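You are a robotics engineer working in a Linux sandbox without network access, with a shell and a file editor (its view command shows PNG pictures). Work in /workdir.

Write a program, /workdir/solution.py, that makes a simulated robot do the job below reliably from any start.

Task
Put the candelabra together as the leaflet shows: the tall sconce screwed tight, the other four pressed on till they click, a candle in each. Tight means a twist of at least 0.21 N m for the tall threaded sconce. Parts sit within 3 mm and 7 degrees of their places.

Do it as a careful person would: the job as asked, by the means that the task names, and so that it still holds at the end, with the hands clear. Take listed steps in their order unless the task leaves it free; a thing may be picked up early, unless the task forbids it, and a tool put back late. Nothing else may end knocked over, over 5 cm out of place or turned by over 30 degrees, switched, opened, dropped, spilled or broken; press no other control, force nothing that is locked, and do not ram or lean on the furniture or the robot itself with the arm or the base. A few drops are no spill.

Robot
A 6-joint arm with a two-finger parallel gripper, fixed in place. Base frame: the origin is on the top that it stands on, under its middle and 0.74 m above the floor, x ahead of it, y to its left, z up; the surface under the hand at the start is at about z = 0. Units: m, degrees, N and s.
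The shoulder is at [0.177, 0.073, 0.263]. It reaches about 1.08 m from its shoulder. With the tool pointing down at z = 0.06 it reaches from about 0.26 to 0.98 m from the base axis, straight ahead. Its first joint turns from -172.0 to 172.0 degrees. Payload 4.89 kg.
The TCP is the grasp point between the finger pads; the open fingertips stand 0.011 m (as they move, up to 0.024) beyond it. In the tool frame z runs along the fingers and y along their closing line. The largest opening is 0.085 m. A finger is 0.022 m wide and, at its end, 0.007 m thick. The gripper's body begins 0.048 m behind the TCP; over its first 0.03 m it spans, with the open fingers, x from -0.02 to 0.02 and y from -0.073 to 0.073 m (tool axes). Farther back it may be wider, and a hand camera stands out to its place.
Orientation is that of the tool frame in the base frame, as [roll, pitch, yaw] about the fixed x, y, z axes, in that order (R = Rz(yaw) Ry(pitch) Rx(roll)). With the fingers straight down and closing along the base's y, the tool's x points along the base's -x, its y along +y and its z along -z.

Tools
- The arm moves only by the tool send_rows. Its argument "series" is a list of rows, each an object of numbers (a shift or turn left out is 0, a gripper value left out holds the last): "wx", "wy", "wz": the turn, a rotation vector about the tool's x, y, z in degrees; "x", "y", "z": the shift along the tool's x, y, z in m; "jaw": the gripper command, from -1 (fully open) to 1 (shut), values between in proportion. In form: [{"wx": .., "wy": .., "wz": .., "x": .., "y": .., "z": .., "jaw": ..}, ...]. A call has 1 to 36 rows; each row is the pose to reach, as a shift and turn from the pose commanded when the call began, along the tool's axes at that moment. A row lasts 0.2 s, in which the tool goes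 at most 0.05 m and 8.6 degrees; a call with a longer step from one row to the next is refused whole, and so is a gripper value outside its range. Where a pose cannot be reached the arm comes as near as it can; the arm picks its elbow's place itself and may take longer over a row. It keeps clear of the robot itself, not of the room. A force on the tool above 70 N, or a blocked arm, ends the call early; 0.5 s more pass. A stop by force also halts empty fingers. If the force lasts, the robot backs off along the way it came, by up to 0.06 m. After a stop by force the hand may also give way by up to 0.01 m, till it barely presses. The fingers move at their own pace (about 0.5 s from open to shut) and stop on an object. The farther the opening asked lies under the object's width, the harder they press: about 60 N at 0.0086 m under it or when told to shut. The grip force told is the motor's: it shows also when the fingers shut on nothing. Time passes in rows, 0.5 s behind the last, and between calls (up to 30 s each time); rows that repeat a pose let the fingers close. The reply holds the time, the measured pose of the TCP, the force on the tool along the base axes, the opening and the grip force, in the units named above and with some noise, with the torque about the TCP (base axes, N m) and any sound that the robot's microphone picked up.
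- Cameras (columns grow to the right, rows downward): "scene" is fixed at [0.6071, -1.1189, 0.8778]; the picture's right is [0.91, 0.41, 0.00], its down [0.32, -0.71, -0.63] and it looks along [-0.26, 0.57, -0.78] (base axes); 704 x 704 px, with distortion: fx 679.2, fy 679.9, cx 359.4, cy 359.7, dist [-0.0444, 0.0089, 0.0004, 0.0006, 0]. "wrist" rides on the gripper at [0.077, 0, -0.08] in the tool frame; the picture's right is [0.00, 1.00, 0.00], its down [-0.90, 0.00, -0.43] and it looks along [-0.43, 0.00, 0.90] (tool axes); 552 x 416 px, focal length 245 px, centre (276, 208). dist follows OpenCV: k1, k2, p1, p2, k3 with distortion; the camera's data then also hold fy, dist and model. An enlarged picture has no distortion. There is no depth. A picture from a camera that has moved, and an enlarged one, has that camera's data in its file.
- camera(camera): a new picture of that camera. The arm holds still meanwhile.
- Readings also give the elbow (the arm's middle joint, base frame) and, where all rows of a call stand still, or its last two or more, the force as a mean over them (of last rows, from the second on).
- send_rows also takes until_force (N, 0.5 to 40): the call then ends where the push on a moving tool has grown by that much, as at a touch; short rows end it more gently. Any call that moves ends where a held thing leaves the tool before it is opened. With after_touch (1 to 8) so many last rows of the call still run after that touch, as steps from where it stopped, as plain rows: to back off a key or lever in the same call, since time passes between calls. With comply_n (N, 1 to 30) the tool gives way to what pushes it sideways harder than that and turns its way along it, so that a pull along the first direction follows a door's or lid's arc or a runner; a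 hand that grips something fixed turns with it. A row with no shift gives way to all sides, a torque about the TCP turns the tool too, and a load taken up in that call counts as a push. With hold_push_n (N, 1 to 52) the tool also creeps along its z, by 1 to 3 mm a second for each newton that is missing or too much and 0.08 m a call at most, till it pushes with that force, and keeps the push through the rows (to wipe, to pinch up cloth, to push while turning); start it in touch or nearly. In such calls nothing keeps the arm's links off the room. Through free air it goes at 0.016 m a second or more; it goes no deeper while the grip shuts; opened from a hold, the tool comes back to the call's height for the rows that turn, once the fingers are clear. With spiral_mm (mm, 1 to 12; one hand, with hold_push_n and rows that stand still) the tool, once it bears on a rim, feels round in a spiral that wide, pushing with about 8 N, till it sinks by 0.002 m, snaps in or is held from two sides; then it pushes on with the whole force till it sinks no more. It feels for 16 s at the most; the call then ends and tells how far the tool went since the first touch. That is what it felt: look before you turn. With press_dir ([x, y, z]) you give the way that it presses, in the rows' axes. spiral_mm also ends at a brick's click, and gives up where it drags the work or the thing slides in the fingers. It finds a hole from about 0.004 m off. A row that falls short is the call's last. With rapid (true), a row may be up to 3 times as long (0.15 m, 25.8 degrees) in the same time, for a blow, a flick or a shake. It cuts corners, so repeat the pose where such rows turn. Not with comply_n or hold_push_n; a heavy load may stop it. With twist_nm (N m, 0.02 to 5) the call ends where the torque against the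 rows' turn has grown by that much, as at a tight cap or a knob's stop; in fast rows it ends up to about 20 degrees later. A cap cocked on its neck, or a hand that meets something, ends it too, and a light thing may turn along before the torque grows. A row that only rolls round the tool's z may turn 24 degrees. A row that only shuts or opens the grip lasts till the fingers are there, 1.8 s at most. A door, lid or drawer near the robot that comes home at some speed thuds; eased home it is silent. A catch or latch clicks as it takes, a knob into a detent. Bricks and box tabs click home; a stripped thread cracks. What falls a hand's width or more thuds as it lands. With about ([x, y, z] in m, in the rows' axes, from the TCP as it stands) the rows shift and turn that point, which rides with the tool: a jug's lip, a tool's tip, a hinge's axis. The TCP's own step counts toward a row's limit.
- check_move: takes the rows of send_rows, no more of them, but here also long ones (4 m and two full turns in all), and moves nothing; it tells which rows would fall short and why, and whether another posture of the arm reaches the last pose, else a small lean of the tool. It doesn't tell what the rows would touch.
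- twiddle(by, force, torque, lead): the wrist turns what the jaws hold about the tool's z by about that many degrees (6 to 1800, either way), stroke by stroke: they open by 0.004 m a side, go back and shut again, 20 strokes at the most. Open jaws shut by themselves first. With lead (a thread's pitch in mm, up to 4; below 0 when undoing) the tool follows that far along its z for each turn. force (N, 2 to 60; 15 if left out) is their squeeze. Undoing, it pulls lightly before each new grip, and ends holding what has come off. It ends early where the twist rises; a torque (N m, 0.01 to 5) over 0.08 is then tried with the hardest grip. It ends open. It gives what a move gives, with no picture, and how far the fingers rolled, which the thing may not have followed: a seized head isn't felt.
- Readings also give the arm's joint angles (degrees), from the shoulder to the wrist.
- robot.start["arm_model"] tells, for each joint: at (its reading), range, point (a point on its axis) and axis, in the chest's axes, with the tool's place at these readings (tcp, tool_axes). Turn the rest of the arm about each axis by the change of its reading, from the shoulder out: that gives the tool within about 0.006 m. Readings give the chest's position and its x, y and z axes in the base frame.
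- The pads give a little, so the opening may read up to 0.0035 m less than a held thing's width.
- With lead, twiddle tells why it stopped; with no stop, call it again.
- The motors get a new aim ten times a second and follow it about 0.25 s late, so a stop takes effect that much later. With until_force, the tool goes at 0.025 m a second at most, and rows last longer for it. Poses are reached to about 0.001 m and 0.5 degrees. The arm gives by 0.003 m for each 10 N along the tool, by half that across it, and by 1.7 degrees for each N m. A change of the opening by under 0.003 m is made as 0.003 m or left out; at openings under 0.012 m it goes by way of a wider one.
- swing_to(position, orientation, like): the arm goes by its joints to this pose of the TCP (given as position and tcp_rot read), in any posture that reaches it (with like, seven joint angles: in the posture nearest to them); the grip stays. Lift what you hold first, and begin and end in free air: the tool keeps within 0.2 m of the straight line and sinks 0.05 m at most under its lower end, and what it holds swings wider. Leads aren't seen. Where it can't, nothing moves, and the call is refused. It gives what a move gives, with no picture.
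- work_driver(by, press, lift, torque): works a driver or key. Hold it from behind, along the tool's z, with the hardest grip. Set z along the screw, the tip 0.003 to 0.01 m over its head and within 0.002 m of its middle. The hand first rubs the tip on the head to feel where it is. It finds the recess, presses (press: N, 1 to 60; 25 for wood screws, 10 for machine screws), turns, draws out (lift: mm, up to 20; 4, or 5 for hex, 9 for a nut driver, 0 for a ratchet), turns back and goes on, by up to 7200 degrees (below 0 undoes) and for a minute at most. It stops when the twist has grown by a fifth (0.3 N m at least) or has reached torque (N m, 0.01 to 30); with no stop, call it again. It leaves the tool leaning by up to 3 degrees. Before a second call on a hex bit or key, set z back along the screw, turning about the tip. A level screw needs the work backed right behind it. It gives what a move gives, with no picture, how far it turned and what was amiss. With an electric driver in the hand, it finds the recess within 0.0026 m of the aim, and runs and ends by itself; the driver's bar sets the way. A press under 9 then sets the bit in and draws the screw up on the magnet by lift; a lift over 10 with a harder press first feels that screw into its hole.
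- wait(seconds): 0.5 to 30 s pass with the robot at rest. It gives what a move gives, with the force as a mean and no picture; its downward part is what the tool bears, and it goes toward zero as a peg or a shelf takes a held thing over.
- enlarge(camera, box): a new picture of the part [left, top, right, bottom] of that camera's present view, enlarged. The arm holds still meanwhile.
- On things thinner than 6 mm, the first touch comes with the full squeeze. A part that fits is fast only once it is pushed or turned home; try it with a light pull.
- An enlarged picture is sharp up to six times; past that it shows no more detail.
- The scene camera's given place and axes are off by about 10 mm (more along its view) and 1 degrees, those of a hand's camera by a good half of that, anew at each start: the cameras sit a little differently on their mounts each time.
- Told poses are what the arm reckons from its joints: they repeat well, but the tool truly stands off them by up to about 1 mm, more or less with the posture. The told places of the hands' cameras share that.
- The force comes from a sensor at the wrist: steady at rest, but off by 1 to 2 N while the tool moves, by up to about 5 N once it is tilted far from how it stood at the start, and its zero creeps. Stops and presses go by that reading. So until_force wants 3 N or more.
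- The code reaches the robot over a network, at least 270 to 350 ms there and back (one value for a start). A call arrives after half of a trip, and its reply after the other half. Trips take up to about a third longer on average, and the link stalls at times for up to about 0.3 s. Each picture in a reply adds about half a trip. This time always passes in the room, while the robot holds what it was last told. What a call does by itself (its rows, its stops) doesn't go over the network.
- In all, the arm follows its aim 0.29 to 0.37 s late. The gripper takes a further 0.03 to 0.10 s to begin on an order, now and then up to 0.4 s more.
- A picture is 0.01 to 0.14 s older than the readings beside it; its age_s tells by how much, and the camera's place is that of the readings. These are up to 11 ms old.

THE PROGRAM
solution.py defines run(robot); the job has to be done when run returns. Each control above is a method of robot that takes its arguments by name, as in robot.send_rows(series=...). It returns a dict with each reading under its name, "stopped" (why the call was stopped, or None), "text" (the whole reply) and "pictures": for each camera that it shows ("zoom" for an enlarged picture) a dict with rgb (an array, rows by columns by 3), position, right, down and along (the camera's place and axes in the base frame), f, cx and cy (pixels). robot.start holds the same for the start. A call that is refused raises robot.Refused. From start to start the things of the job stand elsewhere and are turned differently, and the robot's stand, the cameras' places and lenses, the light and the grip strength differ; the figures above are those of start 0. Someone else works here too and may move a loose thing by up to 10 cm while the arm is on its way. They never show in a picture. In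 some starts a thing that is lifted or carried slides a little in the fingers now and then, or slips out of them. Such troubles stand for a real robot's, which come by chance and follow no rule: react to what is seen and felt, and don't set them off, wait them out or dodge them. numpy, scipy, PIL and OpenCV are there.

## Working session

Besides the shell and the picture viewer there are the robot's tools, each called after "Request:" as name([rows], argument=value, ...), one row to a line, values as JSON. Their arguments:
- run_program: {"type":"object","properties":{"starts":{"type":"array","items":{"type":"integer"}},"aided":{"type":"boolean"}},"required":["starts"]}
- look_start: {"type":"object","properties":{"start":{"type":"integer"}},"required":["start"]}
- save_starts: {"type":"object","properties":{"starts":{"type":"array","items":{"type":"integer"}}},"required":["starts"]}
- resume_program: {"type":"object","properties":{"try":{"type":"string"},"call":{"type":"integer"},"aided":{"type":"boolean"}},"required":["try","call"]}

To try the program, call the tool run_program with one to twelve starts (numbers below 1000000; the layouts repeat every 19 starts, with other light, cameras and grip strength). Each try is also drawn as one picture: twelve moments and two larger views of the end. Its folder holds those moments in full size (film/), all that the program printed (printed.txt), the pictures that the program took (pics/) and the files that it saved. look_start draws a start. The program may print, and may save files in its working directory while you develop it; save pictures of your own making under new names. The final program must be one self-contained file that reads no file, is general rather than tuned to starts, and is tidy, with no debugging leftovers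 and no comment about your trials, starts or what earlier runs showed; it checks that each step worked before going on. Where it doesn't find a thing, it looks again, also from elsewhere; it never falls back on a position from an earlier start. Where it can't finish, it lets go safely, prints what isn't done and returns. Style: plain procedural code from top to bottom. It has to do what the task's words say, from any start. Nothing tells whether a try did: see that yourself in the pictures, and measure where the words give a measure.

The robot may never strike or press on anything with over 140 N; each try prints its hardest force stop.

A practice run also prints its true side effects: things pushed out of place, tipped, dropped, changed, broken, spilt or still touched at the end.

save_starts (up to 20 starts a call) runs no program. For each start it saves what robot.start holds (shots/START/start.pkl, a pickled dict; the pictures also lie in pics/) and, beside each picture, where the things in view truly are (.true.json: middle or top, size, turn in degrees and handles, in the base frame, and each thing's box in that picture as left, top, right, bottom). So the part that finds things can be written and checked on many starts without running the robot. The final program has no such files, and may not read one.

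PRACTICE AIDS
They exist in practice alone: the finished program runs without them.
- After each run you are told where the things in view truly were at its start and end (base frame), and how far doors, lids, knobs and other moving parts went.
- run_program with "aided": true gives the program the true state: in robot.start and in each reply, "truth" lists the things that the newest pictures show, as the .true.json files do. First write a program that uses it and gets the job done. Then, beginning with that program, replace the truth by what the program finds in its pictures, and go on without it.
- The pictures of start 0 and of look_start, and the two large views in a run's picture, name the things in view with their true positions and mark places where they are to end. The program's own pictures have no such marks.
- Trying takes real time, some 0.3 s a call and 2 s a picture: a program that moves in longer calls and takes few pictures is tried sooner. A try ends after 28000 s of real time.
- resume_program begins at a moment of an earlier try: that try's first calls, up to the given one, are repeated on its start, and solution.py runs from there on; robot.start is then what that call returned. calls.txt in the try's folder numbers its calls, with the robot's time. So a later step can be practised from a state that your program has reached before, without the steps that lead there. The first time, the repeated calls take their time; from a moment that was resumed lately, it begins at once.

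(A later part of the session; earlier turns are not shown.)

```bash
cd /workdir; sed -n 1,420p solution.py
```

```text
"""Put the candelabra together: foot, long arm, bead, short arm, tall sconce, drip sconces, candles.

Parts are found by colour and measured by fitting their shapes to the edges in the wrist camera's
pictures. Every move is checked against a model of what stands on the table. Poses are 4 x 4
matrices in the base frame; a part's z runs up its axis from the middle of its underside.
"""
from functools import cache

import cv2
import numpy as np
from scipy.spatial.transform import Rotation

MM = 0.001
UP = np.array([0.0, 0.0, 1.0])


class Record:
    """A plain bundle of named values."""

    def __init__(self, **values):
        self.__dict__.update(values)


# ---------------------------------------------------------------- poses

def pose(position=(0, 0, 0), rotvec=(0, 0, 0)):
    """A pose, or a stack of poses, from positions and rotation vectors in radians."""
    position, rotvec = np.broadcast_arrays(np.array(position, float), np.array(rotvec, float))
    T = np.zeros(position.shape[:-1] + (4, 4))
    T[..., :3, :3] = Rotation.from_rotvec(rotvec.copy()).as_matrix()
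    T[..., :3, 3] = position
    T[..., 3, 3] = 1
    return T


def shift(x=0.0, y=0.0, z=0.0):
    return pose(np.stack(np.broadcast_arrays(x, y, z), -1))


def turn(axis, degrees):
    return pose(rotvec=np.multiply.outer(np.radians(degrees), np.eye(3)['xyz'.index(axis)]))


def inverse(T):
    return np.linalg.inv(T)


def apply(T, points):
    """Points given in a pose's frame, in the frame that the pose is given in."""
    return np.atleast_2d(points) @ np.swapaxes(T[..., :3, :3], -1, -2) + T[..., None, :3, 3]


def rotvec_of(T):
    return Rotation.from_matrix(T[..., :3, :3]).as_rotvec()


def norm(vectors):
    return np.linalg.norm(vectors, axis=-1)


def dot(a, b):
    return np.sum(a * b, -1)


def angle_between(a, b):
    return np.degrees(np.arctan2(norm(np.cross(a, b)), dot(a, b)))


def tilt_of(T):
    return angle_between(T[..., :3, 2], UP)


def levelled(T):
    """The pose turned about its own z until its y is level."""
    return T @ turn('z', np.degrees(np.arctan2(-T[2, 1], -T[2, 0])))


def squared(T, frame, keep):
    """The pose set upright in a frame, with its heading and with its offsets along the axes to keep."""
    offset = inverse(frame) @ T
    return frame @ pose(offset[:3, 3] * keep, rotvec_of(offset) * UP)


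def grid(*ranges):
    """Every combination of the given values, as one flat array per range."""
    return [values.ravel() for values in np.meshgrid(*ranges, indexing='ij')]


# ---------------------------------------------------------------- shapes (sizes in mm)

def lathe(profile, x=0.0, sides=32):
    """Rings of a turned body; the profile (radius, height) runs up its outside."""
    a = np.arange(sides) * 2 * np.pi / sides
    grow = 2 / (1 + np.cos(np.pi / sides))
    return MM * np.array([np.c_[x + grow * r * np.cos(a), grow * r * np.sin(a), np.full(sides, z)]
                          for r, z in profile])


def prism(profile, x=0.0, y=0.0):
    """Rings of a square-cornered body; the profile is (half length, half width, height)."""
    return MM * np.array([[[x + a, y + b, z], [x - a, y + b, z], [x - a, y - b, z], [x + a, y - b, z]]
                          for a, b, z in profile])


def cuboid(a, b, low, high, x=0.0, y=0.0):
    return prism([(0, 0, low), (a, b, low), (a, b, high), (0, 0, high)], x, y)


def make_mesh(*bodies):
    """Faces of the bodies, and their edges with the two faces that meet there."""
    quads, ends, faces, flat = [], [], [], []
    for rings in bodies:
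        after = np.roll(rings, -1, 1)
        q = np.stack([rings[:-1], after[:-1], after[1:], rings[1:]], 2)
        ids = sum(map(len, quads)) + np.arange(q.shape[0] * q.shape[1]).reshape(q.shape[:2])
        quads.append(q.reshape(-1, 4, 3))
        flat.append(np.full(ids.size, 0.99 if rings.shape[1] == 4 else 0.5))
        for axis, corner in ((0, 1), (1, 3)):
            ends.append(q[:, :, [0, corner]].reshape(-1, 2, 3))
            faces.append(np.c_[ids.ravel(), np.roll(ids, 1, axis).ravel()])
    quads, ends, faces, flat = map(np.concatenate, (quads, ends, faces, flat))
    normals = np.cross(quads[:, 2] - quads[:, 0], quads[:, 3] - quads[:, 1])
    normals /= norm(normals)[:, None] + 1e-15
    real = norm(ends[:, 0] - ends[:, 1]) > 1e-6
    ends, faces = ends[real], faces[real]
    corners = quads[:, 0]
    middle = (corners.min(0) + corners.max(0)) / 2
    return Record(bodies=bodies, quads=quads, normals=normals, ends=ends, faces=faces, corners=corners, middle=middle,
                  radius=norm(corners - middle).max(), round=bodies[0].shape[1] > 4,
                  bands=[rings[k:k + 2].reshape(-1, 3) for rings in bodies for k in range(len(rings) - 1)],
                  sharp=dot(normals[faces[:, 0]], normals[faces[:, 1]]) < flat[faces[:, 0]])


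def rod(radius, low, high, x=0.0, y=0.0):
    """A solid for collision checks: middle, half sizes and the rounding of its upright edges."""
    return MM * np.array([x, y, (low + high) / 2, radius, radius, (high - low) / 2, radius])


def box(a, b, low, high, x=0.0, y=0.0):
    return MM * np.array([x, y, (low + high) / 2, a, b, (high - low) / 2, 0])


def solid_distance(solid, points):
    """Distance from points to a solid; negative inside it."""
    q = np.abs(points - solid[:3]) - solid[3:6]
    x, y = q[..., 0] + solid[6], q[..., 1] + solid[6]
    side = np.hypot(np.maximum(x, 0), np.maximum(y, 0)) + np.minimum(np.maximum(x, y), 0) - solid[6]
    return np.hypot(np.maximum(side, 0), np.maximum(q[..., 2], 0)) + np.minimum(np.maximum(side, q[..., 2]), 0)


def solid_points(solid, spacing):
    """Points spread over the surface of a solid."""
    points = np.column_stack(grid(*[np.linspace(-1, 1, int(np.ceil(2 * h / spacing)) + 1) for h in solid[3:6]]))
    points = points[np.abs(points).max(1) == 1]
    if solid[6]:
        points[:, :2] *= (np.abs(points[:, :2]).max(1) / (norm(points[:, :2]) + 1e-9))[:, None]
    return solid[:3] + points * solid[3:6]


def cross_arm(name, half, pin, depth, slack):
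    """A flat bar with a square hole in its middle and a brass pin near each end.

    Its last holds are for a bar on its side, and for one on an edge and its pins, which a shallow squeeze
    across the corners rolls onto its side.
    """
    bar = prism([(6.35, 6.35, 0), (half, 12, 0), (half, 12, 10), (6.35, 6.35, 10), (6.35, 6.35, 0)])
    pins = [lathe([(0, 10), (2.8, 10), (2.8, 17), (0, 17)], x, 12) for x in (pin, -pin)]
    holds = [(24, max(0.4 * abs(roll) - 0.4, 0), 10, roll) for roll in (0, 5, -5, 7.5, -7.5, 10, -10)]
    holds += [(10, -7, 17, 90), (10, -7, 17, -90), (25.4, 2, 8, 35), (25.4, 2, 8, -35)]
    return Record(name=name, colour='iron', holds=holds, symmetry=180, rests=(0, 90, 145, 180), depth=depth,
                  slack=slack, pin=pin, mesh=make_mesh(bar, *pins), pins=make_mesh(*pins),
                  solids=[box(half, 12, 0, 10), rod(3, 10, 17, pin), rod(3, 10, 17, -pin)])


POST = Record(mesh=make_mesh(prism([(0, 0, 56), (6, 6, 56), (6, 6, 104), (3.5, 3.5, 108), (0, 0, 108)])))

# For each part: its holds (a width, the heights between which the pads bear, and the roll of the closing
# line; the first hold is for fitting it), the step of the turns about its axis that leave it the same,
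# the tilts at which it rests on a flat top (an arm rolls about its length), how deep it goes onto its seat,
# and how far above the seat it may come to bear when it is rightly on.
FOOT = Record(
    name='foot', colour='iron', holds=[(12, 60, 100, 0)], symmetry=90, rests=(0,),
    mesh=make_mesh(lathe([(0, 0), (75, 0), (75, 7.6), (45, 11), (22.5, 16.5), (11.3, 27.5), (16.9, 41.7),
                          (11.6, 49.6), (18, 52.7), (18, 56), (0, 56)], sides=48), *POST.mesh.bodies,
                   lathe([(0, 108), (4, 108), (4, 119), (3, 120), (0, 120)], sides=16)),
    solids=[rod(75, 0, 10), rod(45, 10, 17), rod(19, 17, 56), box(6, 6, 56, 120)])
LONG_ARM = cross_arm('long arm', half=122, pin=110, depth=64, slack=8)
SHORT_ARM = cross_arm('short arm', half=88, pin=76, depth=22, slack=4)
BEAD = Record(
    name='bead', colour='oak', holds=[(38, 6, 26, 0), (32, 4, 28, 90), (32, 4, 28, -90)], symmetry=15,
    rests=(0, 90), depth=54, slack=8,
    mesh=make_mesh(lathe([(9.9, 0), (13.9, 0), (18.7, 8), (19.4, 16), (18.7, 24), (13.9, 32), (9.9, 32), (9.9, 0)])),
    solids=[rod(19.4, 0, 32)])
TALL_SCONCE = Record(
    name='tall sconce', colour='brass', holds=[(28.8, 14, 42, 0), (42, 9, 33, 90), (42, 9, 33, -90)], symmetry=15,
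    rests=(0, 90, 180), depth=12, slack=10,
    mesh=make_mesh(lathe([(0, 12), (5, 12), (5, 0), (12, 0), (12, 4), (14.5, 8.3), (14.5, 42), (11.9, 42),
                          (11.9, 18.5), (0, 18.5)])),
    solids=[rod(14.5, 0, 42)])
DRIP_SCONCE = Record(
    name='drip sconce', colour='brass', holds=[(27.5, 13.5, 33, 0), (46, 3, 22, 0)], symmetry=15,
    rests=(0, 47, 115, 180), depth=7, slack=5,
    mesh=make_mesh(lathe([(0, 0), (11, 0), (11, 6.7), (23.1, 12), (23.1, 13), (13.7, 11), (13.7, 33), (12, 33),
                          (12, 10), (0, 10)])),
    solids=[rod(11, 0, 7), rod(17, 7, 10), rod(23, 10, 13), rod(13.7, 13, 33)])
CANDLE = Record(
    name='candle', colour='wax', holds=[(20.8, 66, 95, 0), (20.8, 38, 67, 0), (20.8, 8, 37, 0)], symmetry=15,
    rests=(0, 90), depth=21, slack=10,
    mesh=make_mesh(lathe([(0, 0), (9.4, 0), (10.5, 3.6), (10.5, 97.5), (8.1, 105.5), (1.2, 110), (0, 110)])),
    solids=[rod(10.5, 0, 110)])
ARMS = (LONG_ARM, SHORT_ARM)
PARTS = (FOOT, *ARMS, CANDLE, DRIP_SCONCE, TALL_SCONCE, BEAD)

# The felt board with its candle rack (at its +x end) and pegs, the leaflet, and the robot's own stand.
BOARD = Record(
    name='board', colour='felt', rests=(0,), mesh=make_mesh(cuboid(400, 125, 0, 9), cuboid(85, 55, 9, 35, 275, -52.5)),
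    solids=[box(400, 125, 0, 9), box(86, 56, 9, 35, 275, -52.5)]
    + [rod(3, 9, 16, x, y) for x, y in ((-285, -10), (-165, -85), (-245, -85), (-325, -85))],
    holes=MM * np.array([(215, -85, 13), (275, -85, 13), (335, -85, 13), (245, -20, 13), (305, -20, 13)]))
LEAFLET = Record(
    name='leaflet', lean=28, mesh=make_mesh(cuboid(210, 0.5, 0, 310)), solids=[box(215, 52, 0, 313, 0, 48)])
STAND = Record(
    name='stand',
    mesh=make_mesh(cuboid(150, 160, 68, 102, 5, -59), lathe([(0, 102), (80, 102), (80, 330), (0, 330)], 60)),
    solids=[box(150, 160, 66, 103, 5, -59), rod(85, 103, 330, 60), rod(115, 190, 350, 60),
            rod(52, 103, 1200, -92, -175), rod(220, 870, 1200, -92, -175)])


# ---------------------------------------------------------------- the arm and the hand

SHOULDER = np.array([0.06, 0.0, 0.263])
UPPER_ARM, FOREARM, ARM_OFFSET, WRIST_LINK, HAND_LENGTH = 0.425, 0.3922, 0.1333, 0.1, 0.242
JOINT_LOW = np.radians([-166, -90, 3, -60, 22, -170])
JOINT_HIGH = np.radians([166, 108, 157, 265, 158, 170])
SPARE_LOW, SPARE_HIGH = np.radians([[2, 2, 12, 2, 2, 3], [2, 2, 2, 2, 2, 3]])
JOINT_WEIGHTS = np.array([1, 1, 1, 0.6, 0.6, 0.3])
LINK_RADII = np.repeat([0.068, 0.073, 0.06, 0.047], [6, 10, 11, 4])
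OPEN = 0.085
CAMERA = shift(0.077, 0, -0.0795) @ turn('y', -25.48) @ turn('z', 90)


def joints_for(T):
    """The six joint angles for tool poses, elbow up; not a number where a pose is out of reach."""
    along, across = T[..., :3, 2], T[..., :3, 0]
    wrist = T[..., :3, 3] - HAND_LENGTH * along - SHOULDER
    with np.errstate(invalid='ignore', divide='ignore'):
        pan = np.arctan2(wrist[..., 1], wrist[..., 0]) - np.arcsin(ARM_OFFSET / norm(wrist[..., :2]))
        ahead = np.stack([np.cos(pan), np.sin(pan), 0 * pan], -1)
        side = np.cross(UP, ahead)
        link = np.cross(side, along)
        link /= norm(link)[..., None]
        end = wrist + WRIST_LINK * link
        x, z = dot(end, ahead), end[..., 2]
        elbow = np.arccos((x * x + z * z - UPPER_ARM ** 2 - FOREARM ** 2) / (2 * UPPER_ARM * FOREARM))
        lift = np.arctan2(x, z) - np.arctan2(FOREARM * np.sin(elbow), UPPER_ARM + FOREARM * np.cos(elbow))
        pitch = lift + elbow - np.arctan2(link[..., 2], -dot(link, ahead))
        roll = np.arctan2(dot(np.cross(link, across), along), dot(link, across))
        return np.stack([pan, lift, elbow, pitch, np.arccos(dot(side, along)), roll], -1)


def in_reach(q, spare=1.0):
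    return ((q > JOINT_LOW + spare * SPARE_LOW) & (q < JOINT_HIGH - spare * SPARE_HIGH)).all(-1)


def arm_frames(q):
    """Frames at the shoulder, the elbow, the two wrist joints and the TCP."""
    q = np.degrees(np.moveaxis(q, -1, 0))
    shoulder = pose(SHOULDER) @ turn('z', q[0]) @ turn('y', q[1])
    elbow = shoulder @ shift(z=UPPER_ARM) @ turn('y', q[2])
    first = elbow @ shift(z=FOREARM) @ turn('y', -q[3])
    second = first @ shift(WRIST_LINK, ARM_OFFSET) @ turn('x', 90 - q[4])
    return shoulder, elbow, first, second, second @ turn('z', -q[5]) @ turn('y', 180) @ shift(z=HAND_LENGTH)


def link_points(q):
    """Points along the middles of the upper arm, the forearm and the wrist."""
    shoulder, elbow, first, second, _ = arm_frames(q)
    return np.concatenate([
        apply(shoulder, np.linspace([0, 0.138, 0.2], [0, 0.138, UPPER_ARM], 6)),
        apply(elbow, np.linspace([0, 0.007, 0], [0, 0.007, FOREARM], 10)),
        apply(first, np.linspace([0, -0.01, 0], [0, ARM_OFFSET, 0], 6)),
        apply(second, np.linspace([-WRIST_LINK - 0.008, 0, 0], [0, 0, 0], 5)),
        apply(second, np.linspace([0, 0, 0.02], [0, 0, -0.07], 4))], -2)


def fingertip(width):
    """How far the fingertips stand beyond the TCP."""
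    return MM * np.interp(width / MM, [12, 25, 40, 60, 85], [25.1, 25.0, 23.6, 19.8, 11.5])


def finger_solids(width):
    """The pad, the back and the knuckle of each finger at this opening, in the tool frame."""
    y, tip = width / MM / 2, fingertip(width) / MM
    return [solid for s in (1, -1) for solid in (box(11, 3.7, tip - 37.5, tip, 0, s * (y + 3.7)),
                                                 box(11, 3.3, tip - 45, tip - 7, 0, s * (y + 10.7)),
                                                 box(19, 15, tip - 62, tip - 37, 0, s * (y + 15)))]


BODY_SOLIDS = [box(20, 72, -95, -48), rod(42, -170, -82), box(16, 17, -122, -83, -40), box(16, 17, -116, -80, 81)]
BODY_POINTS = np.concatenate([solid_points(solid, 16 * MM) for solid in BODY_SOLIDS])


def hand_points(width):
    """Points on the hand in the tool frame, and the gap that each should keep beyond the least."""
    fingers = np.concatenate([solid_points(solid, spacing * MM)
                              for solid, spacing in zip(finger_solids(width), (6, 8, 12) * 2)])
    points = np.concatenate([fingers, BODY_POINTS])
    return points, np.interp(fingertip(width) - points[:, 2], [0.03, 0.07], [0, 0.005])


def distance_to(things, points, cap=0.06):
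    """Distance from points to the table and the given things, up to a cap."""
    gap = np.minimum(points[..., 2], cap)
    flat, least = points.reshape(-1, 3), gap.reshape(-1)
    for thing in things:
        local = (flat - thing.T[:3, 3]) @ thing.T[:3, :3]
        solids = np.array(thing.kind.solids)
        low, high = (solids[:, :3] - solids[:, 3:6]).min(0) - cap, (solids[:, :3] + solids[:, 3:6]).max(0) + cap
        near = np.flatnonzero(((local > low) & (local < high)).all(1))
        for solid in solids if len(near) else ():
            least[near] = np.minimum(least[near], solid_distance(solid, local[near]))
    return gap


def load_points(kind):
    return np.concatenate([solid_points(solid, 14 * MM) for solid in kind.solids])


def clearance(things, poses, width, load=None):
    """For each tool pose the least gap from hand, arm and load (points in the tool frame) to the things."""
    q = joints_for(poses)
    good = in_reach(q, 0)
    gap = np.full(len(poses), -1.0)
    if good.any():
        points, extra = hand_points(width)
        if load is not None:
            points, extra = np.concatenate([points, load]), np.r_[extra, np.zeros(len(load))]
        links = link_points(q[good])
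        to_own_arm = norm(apply(poses[good], BODY_POINTS[::5])[:, :, None] - links[:, None, :16]).min((1, 2))
        gap[good] = np.min([(distance_to(things, apply(poses[good], points)) - extra).min(1),
                            (distance_to(things, links, 0.12) - LINK_RADII).min(1), np.sign(to_own_arm - 0.062)], 0)
    return gap


# ---------------------------------------------------------------- the model of what is where

def add_thing(job, kind, T):
    job.things.append(Record(kind=kind, T=T, parent=None))
    return job.things[-1]


def middle_of(thing):
    return apply(thing.T, thing.kind.mesh.middle)[0]


def things_of(job, kind):
    return [thing for thing in job.things if thing.kind is kind]


def obstacles(job, *besides):
    return [thing for thing in job.things if thing not in (job.held, *besides)]


def loose_parts(job):
    return [thing for thing in obstacles(job, job.foot) if thing.kind in PARTS and not thing.parent]


def forget(job, thing):
    """Drop a thing from the model and note where to look for it."""
    job.things.remove(thing)
    job.lost_at.append(middle_of(thing) * [1, 1, 0])


def set_pose(job, thing, T):
    """Give a thing a new pose; what sits on it goes along."""
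    for child in job.things:
        if child.parent is thing:
            set_pose(job, child, T @ inverse(thing.T) @ child.T)
    thing.T = T


# ---------------------------------------------------------------- moving

def tool_pose(job):
    return pose(job.reading['position'], Rotation.from_euler('xyz', job.reading['tcp_rot'], degrees=True).as_rotvec())


def held_points(job):
    return apply(job.grasp, load_points(job.held.kind)) if job.held else None


def take_reading(job, reading):
    """Keep the newest reading, and notice when a held part has left the fingers.

    The arm stands within half a step of its resolution from the commanded pose, which is reckoned
    along and held that near to the reading.
    """
    job.reading = reading
    tool = tool_pose(job)
    aim = tool if reading['stopped'] else job.aim
    job.aim = (pose(np.clip((aim - tool)[:3, 3], -0.6 * MM, 0.6 * MM)) @ tool
               @ pose(rotvec=np.clip(rotvec_of(inverse(tool) @ aim), -0.005, 0.005)))
    job.clicked |= any(sound in str(reading.get('heard')) for sound in ('snap', 'click'))
    if job.held:
        job.held.T = tool @ job.grasp
        if reading['width'] < 4 * MM:
            lost, job.held = job.held, None
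            if lost is not job.foot:
                forget(job, lost)
            raise RuntimeError(f'the {lost.kind.name} slipped out of the fingers')
        if abs(reading['width'] - job.held_width) > 5 * MM:
            job.held_width = reading['width']
            raise RuntimeError(f'the {job.held.kind.name} shifted in the fingers')
    return reading


def send(job, poses, **options):
    """Send tool poses as the rows of one call."""
    steps = inverse(job.aim) @ poses
    rows = [dict(zip(('x', 'y', 'z', 'wx', 'wy', 'wz'), values))
```

```bash
cd /workdir; sed -n 420,860p solution.py
```

```text
    rows = [dict(zip(('x', 'y', 'z', 'wx', 'wy', 'wz'), values))
            for values in np.c_[steps[:, :3, 3], np.degrees(rotvec_of(steps))].round(6).tolist()]
    job.aim = poses[-1]
    return take_reading(job, job.robot.send_rows(series=rows, **options))


def bear_down(job, rows, **options):
    """Let the tool creep straight down, as the options say, for so many still rows."""
    return send(job, np.array([job.aim] * rows), press_dir=(-job.aim[2, :3]).tolist(), **options)


def set_fingers(job, width):
    take_reading(job, job.robot.send_rows(series=[{'jaw': float(np.clip(1 - 2 * width / OPEN, -1, 1))}]))


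def straight_leg(start, end, count=200):
    """The poses along a straight line, turning evenly."""
    share = np.linspace(0, 1, count)[:, None]
    return pose(share * (end - start)[:3, 3]) @ start @ pose(rotvec=share * rotvec_of(inverse(start) @ end))


def joint_leg(start, end, count=500):
    """The poses that the tool passes through when each joint turns evenly."""
    return arm_frames(np.linspace(joints_for(start), joints_for(end), count))[-1]


def leg_rows(leg, step):
    """How many rows of at most this step (and a matching turn) it takes to reach each pose of a leg."""
    moves = inverse(leg[:-1]) @ leg[1:]
    return np.r_[0, np.cumsum(np.maximum(norm(moves[:, :3, 3]) / step, np.degrees(norm(rotvec_of(moves))) / 7))]


def follow(job, leg, step=0.04):
    """Go along a leg, starting and stopping softly; tell whether the arm reached its end."""
    rows = leg_rows(leg, step)
    calls = int(np.ceil(rows[-1] / 24 + 1e-9))
    for call in range(calls):
        count = int(np.ceil(rows[-1] / calls)) + 2
        pace = np.minimum(np.minimum(np.arange(count), np.arange(count)[::-1]) + 1, 3)
        at = (call + np.cumsum(pace) / pace.sum()) * rows[-1] / calls
        poses = leg[np.minimum(np.searchsorted(rows, at - 1e-9), len(leg) - 1)]
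        if send(job, poses)['stopped']:
            raise RuntimeError(f"a move was stopped ({job.reading['stopped']})")
        if norm((tool_pose(job) - poses[-1])[:3, 3]) > 0.012:
            return False
    return True


def settle_at(job, goal):
    """Go straight to a pose nearby and correct until the tool stands there."""
    for _ in range(3):
        if leg_rows(np.array([job.aim, goal]), 0.02)[-1] > 0.015 and not follow(job, straight_leg(job.aim, goal), 0.02):
            raise RuntimeError('a pose is out of reach')


def feel_to(job, goal, force):
    """Go slowly and straight towards a pose; tell whether a touch ended the move."""
    count = int(np.clip(np.ceil(leg_rows(np.array([job.aim, goal]), 4.5 * MM)[-1]), 1, 36))
    return bool(send(job, straight_leg(job.aim, goal, count + 1)[1:], until_force=force)['stopped'])


def drawn_in(T):
    """The pose, brought towards the shoulder as far as it takes to be in reach."""
    inward = np.r_[(SHOULDER - T[:3, 3])[:2], 0]
    options = pose(np.outer(np.arange(0, 0.3, 0.02), inward / norm(inward))) @ T
    return options[np.argmax(in_reach(joints_for(options), 0.5))]


def leg_is_clear(things, leg, width, load, straight):
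    """A straight leg may stay as tight as its ends are; any other must soon leave them for free air."""
    rows = leg_rows(leg, 0.012)
    at = np.linspace(0, rows[-1], int(rows[-1]) + 2)
    poses = leg[np.searchsorted(rows, at - 1e-9)]
    gap = clearance(things, poses, width, load)
    if straight:
        need = min(gap[0], 0.012)
    else:
        need = np.minimum(np.minimum(gap[0] + 3 * MM * at, gap[-1] + 3 * MM * at[::-1]), 0.02)
    return (gap > np.maximum(need - 1 * MM, -0.1)).all() and np.abs(np.diff(joints_for(poses), axis=0)).max() < 1


def effort(job, q, weight):
    """A cost for postures: for being far from the present one, and for being near one that led to a mishap."""
    cost = weight * np.abs(q - joints_for(tool_pose(job))) @ JOINT_WEIGHTS
    for shunned in job.shunned:
        cost += 3 * np.fmax(0, 1 - np.abs(np.sin(q - joints_for(shunned))) @ JOINT_WEIGHTS / 0.7)
    return cost


def find_route(job, start, goal, width, load):
    """Legs from start to goal: straight out, across by the joints as low as is clear, straight in."""
    things = obstacles(job)
    low = min(start[2, 3], goal[2, 3])
    detours = [[(0, 0, max(height - T[2, 3], 0), 0) for T in (start, goal)] for height in low + np.arange(0, 0.4, 0.04)]
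    detours += list(job.dice.uniform([-0.12, -0.12, 0, 0], [0.12, 0.12, 0.25, 1], (60, 2, 4)))
    for detour in detours:
        first, last = (drawn_in(pose(way[:3]) @ T @ pose(rotvec=way[3] * np.cross(T[2, :3], UP)))
                       for way, T in zip(detour, (start, goal)))
        if not in_reach(joints_for(np.array([first, last])), 0).all():
            continue
        legs = [straight_leg(start, first), joint_leg(first, last), straight_leg(goal, last)]
        if all(leg_is_clear(things, legs[k], width, load, k != 1) for k in (0, 2, 1)):
            return [leg for leg in (legs[0], legs[1], legs[2][::-1]) if leg_rows(leg, 0.04)[-1] > 0.01]
    return None


def travel(job, goal):
    """Take the tool to a pose by a clear route; tell whether it got there."""
    job.goal = goal
    legs = find_route(job, job.aim, goal, job.reading['width'], held_points(job))
    step = 0.02 if job.held and job.held.kind is FOOT else 0.04
    return legs is not None and all(follow(job, leg, step) for leg in legs)


def go_to(job, goal):
    if not travel(job, goal) and not travel(job, goal):
        raise RuntimeError('there is no clear route')
    settle_at(job, goal)


# ---------------------------------------------------------------- pictures

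ANY_TILT = (0, -15, 15, -30, 30, -45, 45)


def hand_kind(width):
    solids = finger_solids(width) + BODY_SOLIDS[:1]
    bodies = [cuboid(a, b, z - c, z + c, x, y) for x, y, z, a, b, c, _ in np.array(solids) / MM]
    return Record(mesh=make_mesh(*bodies), solids=solids)


def make_view(job, picture, target):
    """A wrist picture of a target, with its camera's told pose and the hand as it stood.

    Of the gap between the told place and the one reckoned from the tool, the share that turns with the
    tool is the camera's own; the share that does not is taken out, so that both agree on the base frame.
    """
    tool = tool_pose(job)
    told = pose(picture['position'], rotvec_of(np.c_[picture['right'], picture['down'], picture['along']]))
    job.told_gaps += list(np.c_[np.eye(3)[:, :2], tool[:3, :3], (told - tool @ CAMERA)[:3, 3]])
    terms = np.array(job.told_gaps)
    told[:2, 3] -= np.linalg.lstsq(terms[:, :5], terms[:, 5], rcond=0.1)[0][:2]
    return Record(rgb=picture['rgb'], told=told, hand=Record(kind=hand_kind(job.reading['width']), T=tool),
                  target=target, f=picture['f'], centre=np.array([picture['cx'], picture['cy']]) - 0.5,
                  smooth=cv2.GaussianBlur(picture['rgb'].astype(np.float32), (0, 0), 0.9))


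def project(view, camera, points):
    local = apply(inverse(camera), points)
    return local[..., :2] / np.maximum(local[..., 2:], 0.005) * view.f + view.centre


def photograph(job, target, radius):
    """An enlarged wrist picture of a ball round the target."""
    lens = job.robot.start['pictures']['wrist']
    height, width = lens['rgb'].shape[:2]
    x, y, z = apply(inverse(tool_pose(job) @ CAMERA @ job.mount), target)[0]
    size = np.clip(lens['f'] * radius * norm([x, y, z]) / z ** 2, height / 12, height / 2)
    half = size * np.array([width / height, 1])
    middle = np.clip([lens['cx'] + lens['f'] * x / z, lens['cy'] + lens['f'] * y / z], half, [width, height] - half)
    reply = job.robot.enlarge(camera='wrist', box=[int(round(edge)) for edge in (*(middle - half), *(middle + half))])
    return make_view(job, reply['pictures']['zoom'], target)


def blocked_sight(job, poses, target, margin):
    """A cost for each tool pose at which a thing or the arm comes near the line from camera to target."""
    others = [thing for thing in obstacles(job)
              if thing.kind in (STAND, LEAFLET) or distance_to([thing], target[None])[0] > 8 * MM]
    line = target + ((poses @ CAMERA)[:, None, :3, 3] - target) * np.linspace(0.1, 0.9, 30)[:, None]
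    shoulder = arm_frames(np.nan_to_num(joints_for(poses)))[0]
    upper_arm = apply(shoulder, np.linspace([0, 0.138, 0], [0, 0.138, UPPER_ARM], 8))
    gap = np.minimum(distance_to(others, line), norm(line[:, :, None] - upper_arm[:, None]).min(2) - 0.07)
    return 150 * np.maximum(0, margin - gap.min(1))


def look_at(job, target, radius, distance=None, unlike=(), tilts=ANY_TILT):
    """Bring the camera to where it sees a ball round the target, from another side than the given views."""
    distance = distance or max(0.19, radius / 0.36)
    off_axis = np.clip(np.radians(30) - np.arctan(radius / distance), np.radians(16), np.radians(20))
    aim = CAMERA[:3, 3] + distance * np.array([-np.sin(off_axis), 0, np.cos(off_axis)])
    yaw, tilt, extra = grid(np.arange(0, 360, 20), tilts, (0, 0.05, 0.12))
    poses = pose(target) @ turn('z', yaw) @ turn('y', 180 + tilt) @ pose(-aim) @ shift(z=-extra)
    eyes, q = (poses @ CAMERA)[:, :3, 3], joints_for(poses)
    cost = effort(job, q, 1) + np.abs(tilt) / 20 + 20 * extra
    for view in unlike:
        cost += np.maximum(0, 32 - angle_between(eyes - target, view.told[:3, 3] - target)) / 4
    cost += blocked_sight(job, poses, target, min(radius, 0.03))
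    cost[~in_reach(q)] = np.inf
    order = np.argsort(cost)[:np.isfinite(cost).sum()]
    for batch in np.array_split(order, len(order) // 20 + 1):
        clear = clearance(obstacles(job), poses[batch], job.reading['width'], held_points(job)) > 0.022
        for k in batch[clear][:3]:
            if travel(job, poses[k]):
                return photograph(job, target, radius)
    return None


# ---------------------------------------------------------------- measuring

def hidden(mesh, eye, points):
    """Which points the mesh hides from the eye, all in the mesh's frame."""
    rays, centre = points - eye, mesh.middle - eye
    near = norm(np.cross(rays, centre)) < mesh.radius * norm(rays)
    if near.any():
        quads = mesh.quads - eye
        offset = dot(quads[:, 0], mesh.normals)
        front, rays = offset < 0, rays[near]
        hit = (rays @ mesh.normals[front].T) * (1 - 0.6 * MM / norm(rays))[:, None] < offset[front]
        for k in range(4):
            hit &= rays @ np.cross(quads[front, k], quads[front, (k + 1) % 4]).T <= 1e-12
        near[near] = hit.any(1)
    return near


def in_picture(view, pixels, border=0):
    return ((pixels > border) & (pixels < np.array(view.rgb.shape[1::-1]) - 1 - border)).all(-1)


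def outline(view, camera, mesh, T, blockers):
    """Points on a mesh's edges in sight, their pixels, the edges' directions, and the share in sight."""
    eye = camera[:3, 3]
    local_eye = apply(inverse(T), eye)[0]
    front = (dot(local_eye - mesh.quads[:, 0], mesh.normals) > 0)[mesh.faces]
    ends = apply(T, mesh.ends[(front[:, 0] != front[:, 1]) | (front[:, 0] & mesh.sharp)])
    steps = np.diff(project(view, camera, ends), axis=1)[:, 0]
    run = np.r_[0, np.cumsum(norm(steps) + 1e-9)]
    at = np.interp(np.arange(0.5, run[-1], max(4, run[-1] / 1000)), run, np.arange(len(run)))
    k = at.astype(int)
    points = ends[k, 0] + (at - k)[:, None] * (ends[k, 1] - ends[k, 0])
    pixels = project(view, camera, points)
    own = ~hidden(mesh, local_eye, apply(inverse(T), points))
    seen = own & in_picture(view, pixels, 4)
    for other in [view.hand, *blockers]:
        into = inverse(other.T)
        seen[seen] = ~hidden(other.kind.mesh, apply(into, eye)[0], apply(into, points[seen]))
    along = steps[k[seen]]
    return points[seen], pixels[seen], along / norm(along)[:, None], seen.sum() / max(own.sum(), 1)


def edges_across(view, pixels, along, reach):
    """Where the picture has edges on lines across an outline, and how distinct they are."""
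    across, t = along[:, ::-1] * [1, -1], np.arange(-reach - 2, reach + 3.0)
    profile = 0
    for side in (-2, 0, 2):
        at = ((pixels + side * along)[:, None] + t[:, None] * across[:, None]).astype(np.float32)
        profile += cv2.remap(view.smooth, at, None, cv2.INTER_LINEAR, borderMode=cv2.BORDER_REPLICATE) / 3
    slope = norm((profile[:, 2:] - profile[:, :-2]) / (profile.mean(1, keepdims=True) + 25))
    left, middle, right = slope[:, :-2], slope[:, 1:-1], slope[:, 2:]
    peak = (middle > left) & (middle >= right)
    offsets = t[2:-2] + peak * 0.5 * (left - right) / np.minimum(left - 2 * middle + right, -1e-9)
    return across, offsets, peak * middle ** 2 / (middle ** 2 + 0.1 ** 2)


def fit(job, thing, views, doubt, scales=(2, 1, 0.5, 0.3), others=None, mount_doubt=1e-9):
    """Fit a thing's pose (and perhaps the camera's mount) to the edges in the views.

    The doubt is the spread of the present pose: sideways and in height (mm), in tilt and in heading
    (degrees). Edges are sought at each of the scales (mm) in turn. The answer holds the new pose, the
    share of its outline that lies on edges, and the share that is in sight.
    """
    others = [other for other in job.things if other is not thing] if others is None else others
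    spread = np.repeat([*np.multiply(doubt[:2], MM), *np.radians(doubt[2:]), mount_doubt, 2 * mount_doubt],
                       [2, 1, 2, 1, 3, 3])
    middle, state = middle_of(thing), np.zeros(12)
    T, mount, match, sight = thing.T, job.mount, [[0.0]], []
    for scale in scales:
        terms, sight = [], []
        for view in views:
            camera = view.told @ mount
            points, pixels, along, share = outline(view, camera, thing.kind.mesh, T, others)
            sight.append(share)
            if len(points) < 8:
                continue
            seen, lever = apply(inverse(camera), points), points - middle - state[:3]
            zoom = view.f / seen[:, 2:]
            reach = int(np.clip(3 * scale * MM * np.median(zoom), 4, 60))
            across, offsets, strength = edges_across(view, pixels, along, reach)
            pull = np.c_[across, -dot(across, seen[:, :2]) / seen[:, 2]] * zoom
            push = pull @ camera[:3, :3].T
            slopes = np.c_[push, np.cross(lever, push), -pull, -np.cross(seen, pull)]
            terms.append((slopes, offsets + (slopes @ state)[:, None], strength, np.maximum(scale * MM * zoom, 0.8)))
        for _ in range(5 if terms else 0):
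            normal, wanted, match = np.diag(spread ** -2.0), np.zeros(12), []
            for slopes, offsets, strength, width in terms:
                odds = strength * np.exp(-0.5 * ((offsets - (slopes @ state)[:, None]) / width) ** 2)
                weight = 0.1 / (odds.sum(1) + 0.15) / width[:, 0] ** 2
                normal += slopes.T @ (slopes * (weight * odds.sum(1))[:, None])
                wanted += slopes.T @ (weight * dot(odds, offsets))
                match.append(odds.max(1))
            state = np.linalg.solve(normal, wanted)
        T = pose(middle + state[:3], state[3:6]) @ pose(-middle) @ thing.T
        mount = job.mount @ pose(state[6:9], state[9:])
    return Record(kind=thing.kind, T=T, mount=mount, match=np.concatenate(match).mean(), sight=np.mean(sight))


def best_of(fits):
    return max(fits, key=lambda found: found.match)


# ---------------------------------------------------------------- finding

FELT = np.array([120.0, 136.0, 153.0])


def colour_masks(job, view):
    """Which pixels show which material, once the picture is balanced on the felt."""
    rgb = view.smooth * job.balance
    red, yellow = np.moveaxis(-np.diff(np.log(rgb + 4)), 2, 0)
    grey = (np.abs(red - 0.045) < 0.1) & (np.abs(yellow - 0.055) < 0.115)
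    dark, light = rgb.max(2) < 65, rgb.max(2) > 140
    brass = (red > -0.06) & (yellow > 1.5 * red + 0.22)
    wax = (red > 0.55) & (yellow < red - 0.3)
    timber = ~brass & ~wax & (yellow > 0.2) & (yellow > 0.9 * red)
    felt, oak = (red < -0.055) & (yellow < -0.04), timber & (red > 0.275)
    return {'felt': felt, 'iron': grey & ~light, 'paper': grey & light, 'brass': brass, 'wax': wax, 'oak': oak,
            'bare': felt | timber & ~oak & ~dark}


def cast(eye, points, height):
    """Where the lines from the eye through the points meet a level plane."""
    rays = points - eye
    return eye + rays * (height - eye[2]) / np.minimum(rays[..., 2:], -1e-6)


def paint(shape, outlines):
    """A mask that is 1 within the convex hull of each outline."""
    canvas = np.zeros(shape, np.uint8)
    for pixels in outlines:
        cv2.fillConvexPoly(canvas, cv2.convexHull(np.int32(8 * np.clip(pixels, -20000, 20000))), 1, cv2.LINE_8, 3)
    return canvas


def silhouette(job, view, thing, skipped=0):
    """The pixels that a thing takes up, leaving out so many of its lowest bands."""
    camera = view.told @ job.mount
    bands = [apply(thing.T, band) for band in thing.kind.mesh.bands[skipped:]]
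    return paint(view.rgb.shape[:2], [project(view, camera, band) for band in bands
                                      if ((band - camera[:3, 3]) @ camera[:3, 2] > 0.01).any()])


def mask_at(job, view, mask, points):
    """A mask's values where the points appear, and whether they are in the picture and clear of the hand."""
    pixels = project(view, view.told @ job.mount, points)
    x, y = np.moveaxis(np.clip(np.rint(pixels), 0, np.array(mask.shape[::-1]) - 1).astype(int), -1, 0)
    return mask[y, x], in_picture(view, pixels) & (silhouette(job, view, view.hand)[y, x] == 0)


def covered(job, view, colour, things):
    """The pixels taken up by the hand and the things, save their bands on which this colour stands out."""
    plain = {} if colour == 'iron' else {FOOT: 14, LONG_ARM: 4, SHORT_ARM: 4}
    plain[BOARD] = 3 if colour in ('oak', 'brass') else 6
    return np.max([silhouette(job, view, thing, plain.get(thing.kind, 0)) for thing in [view.hand, *things]], 0)


def top_under(job, points):
    """The height of the table, the felt or the rack under the points."""
    height = np.zeros(points.shape[:-1])
    for board in things_of(job, BOARD):
        local = (points - board.T[:3, 3]) @ board.T[:3, :3]
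        for solid in BOARD.solids[:2]:
            height = np.where((np.abs(local - solid[:3]) < solid[3:6])[..., :2].all(-1), solid[2] + solid[5], height)
    return height


def ledges(job, kind, eye, near):
    """The heights of the candelabra's tops on which a part in this line of sight may have landed."""
    heights, rise = set(), kind.mesh.middle[2]
    for thing in job.things:
        for solid in thing.kind.solids if kind is not FOOT and (thing.parent or thing is job.foot) else ():
            top = thing.T[2, 3] + solid[2] + solid[5]
            spot = apply(inverse(thing.T), cast(eye, near, top + rise) - rise * UP)[0]
            if solid_distance(solid, spot) < kind.mesh.radius:
                heights.add(round(top, 2))
    return sorted(heights)


def rest_poses(kind, tilt, headings):
    """Poses of a kind at rest on a level top, its middle over the origin."""
    T = turn('x' if kind in ARMS else 'y', tilt) @ pose(-kind.mesh.middle)
    return turn('z', headings) @ shift(z=-apply(T, kind.mesh.corners)[:, 2].min()) @ T


def guesses(job, view, kind, evidence, near):
    """For each way to rest, the pose near a point's line of sight whose outline best takes in the evidence.

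    Poses that have a heading come twice, since the outline may be much the same turned end for end.
    """
    camera = view.told @ job.mount
    eye, mesh = camera[:3, 3], kind.mesh
    cell = max(1.2 * MM, mesh.radius / 50)
    half = int(1.5 * mesh.radius / cell) + 4
    wide = half + int(mesh.radius / cell)
    x, y = np.meshgrid(*[np.arange(-wide, wide + 1) * cell] * 2)
    best = []
    for tilt, ledge in zip(*grid(kind.rests, [0, *ledges(job, kind, eye, near)])):
        step = min(15, np.degrees((0.005 if kind in ARMS and tilt == 90 else 0.012) / mesh.radius))
        headings = np.arange(0, 360 if tilt % 180 or kind is BOARD else 1 if mesh.round else 180, step)
        rests = rest_poses(kind, tilt, headings)
        rise = apply(rests[0], mesh.middle)[0, 2]
        centre = cast(eye, near, rise + max(ledge, top_under(job, cast(eye, near, rise))))
        pixels = project(view, camera, centre + np.dstack([x, y, 0 * x])).astype(np.float32)
        chart = cv2.remap(evidence, pixels, None, cv2.INTER_LINEAR)
        found = []
        for T in pose(centre - rise * UP) @ rests:
            shadows = [(cast(eye, apply(T, band), centre[2]) - centre)[:, :2] / cell + half for band in mesh.bands]
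            inside = paint((2 * half + 1,) * 2, shadows)
            around = cv2.dilate(inside, np.ones((7, 7), np.uint8)) - inside
            scores = (cv2.matchTemplate(chart, np.float32(inside / inside.sum()), cv2.TM_CCORR)
                      - cv2.matchTemplate(np.maximum(chart, 0), np.float32(around / around.sum()), cv2.TM_CCORR))
            _, score, _, cells = cv2.minMaxLoc(scores)
            moved = centre + np.r_[(np.array(cells) + half - wide) * cell, 0]
            moved = cast(eye, moved, rise + max(ledge, top_under(job, moved)))
            found.append(Record(kind=kind, T=pose(moved - centre) @ T, score=score))
        scores = np.array([guess.score for guess in found])
        about = np.cos(np.radians(headings - headings[scores.argmax()])) < 0
        best += [found[k] for k in {scores.argmax(), np.where(about, scores, scores - 9).argmax()}]
    return best


def merit(job, views, found, others):
    """How well a fit explains the views.

    An arm gains for brass where its pins should show, and loses for none there and for iron beyond its ends.
    """
    votes = 0
    for view in views if found.kind in ARMS else ():
        masks = colour_masks(job, view)
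        _, pixels, _, share = outline(view, view.told @ job.mount, found.kind.pins, found.T, [found, *others])
        brass = cv2.dilate(np.uint8(masks['brass']), np.ones((7, 7)))
        votes += share * np.sum(2.0 * brass[tuple(np.int32(pixels.T[::-1]))] - 1) / max(len(pixels), 1)
        beyond = apply(found.T, MM * np.array([(side * (found.kind.pin + 30), 0, 5) for side in (1, -1)]))
        iron, seen = mask_at(job, view, masks['iron'] > covered(job, view, 'iron', others), beyond)
        votes -= np.sum(iron & seen)
    return found.match + 0.3 * votes / len(views)


def identify(job, views, masks, kinds, near, unknown, others, least_match=0.42):
    """The thing of one of these kinds that best explains the views near a point, or None."""
    evidence = np.select([unknown > 0, masks[kinds[0].colour], masks['bare']], [0, 1, -1]).astype(np.float32)
    found = [guess for kind in kinds for guess in guesses(job, views[-1], kind, evidence, near)]
    found, fits = sorted(found, key=lambda guess: -guess.score), []
```

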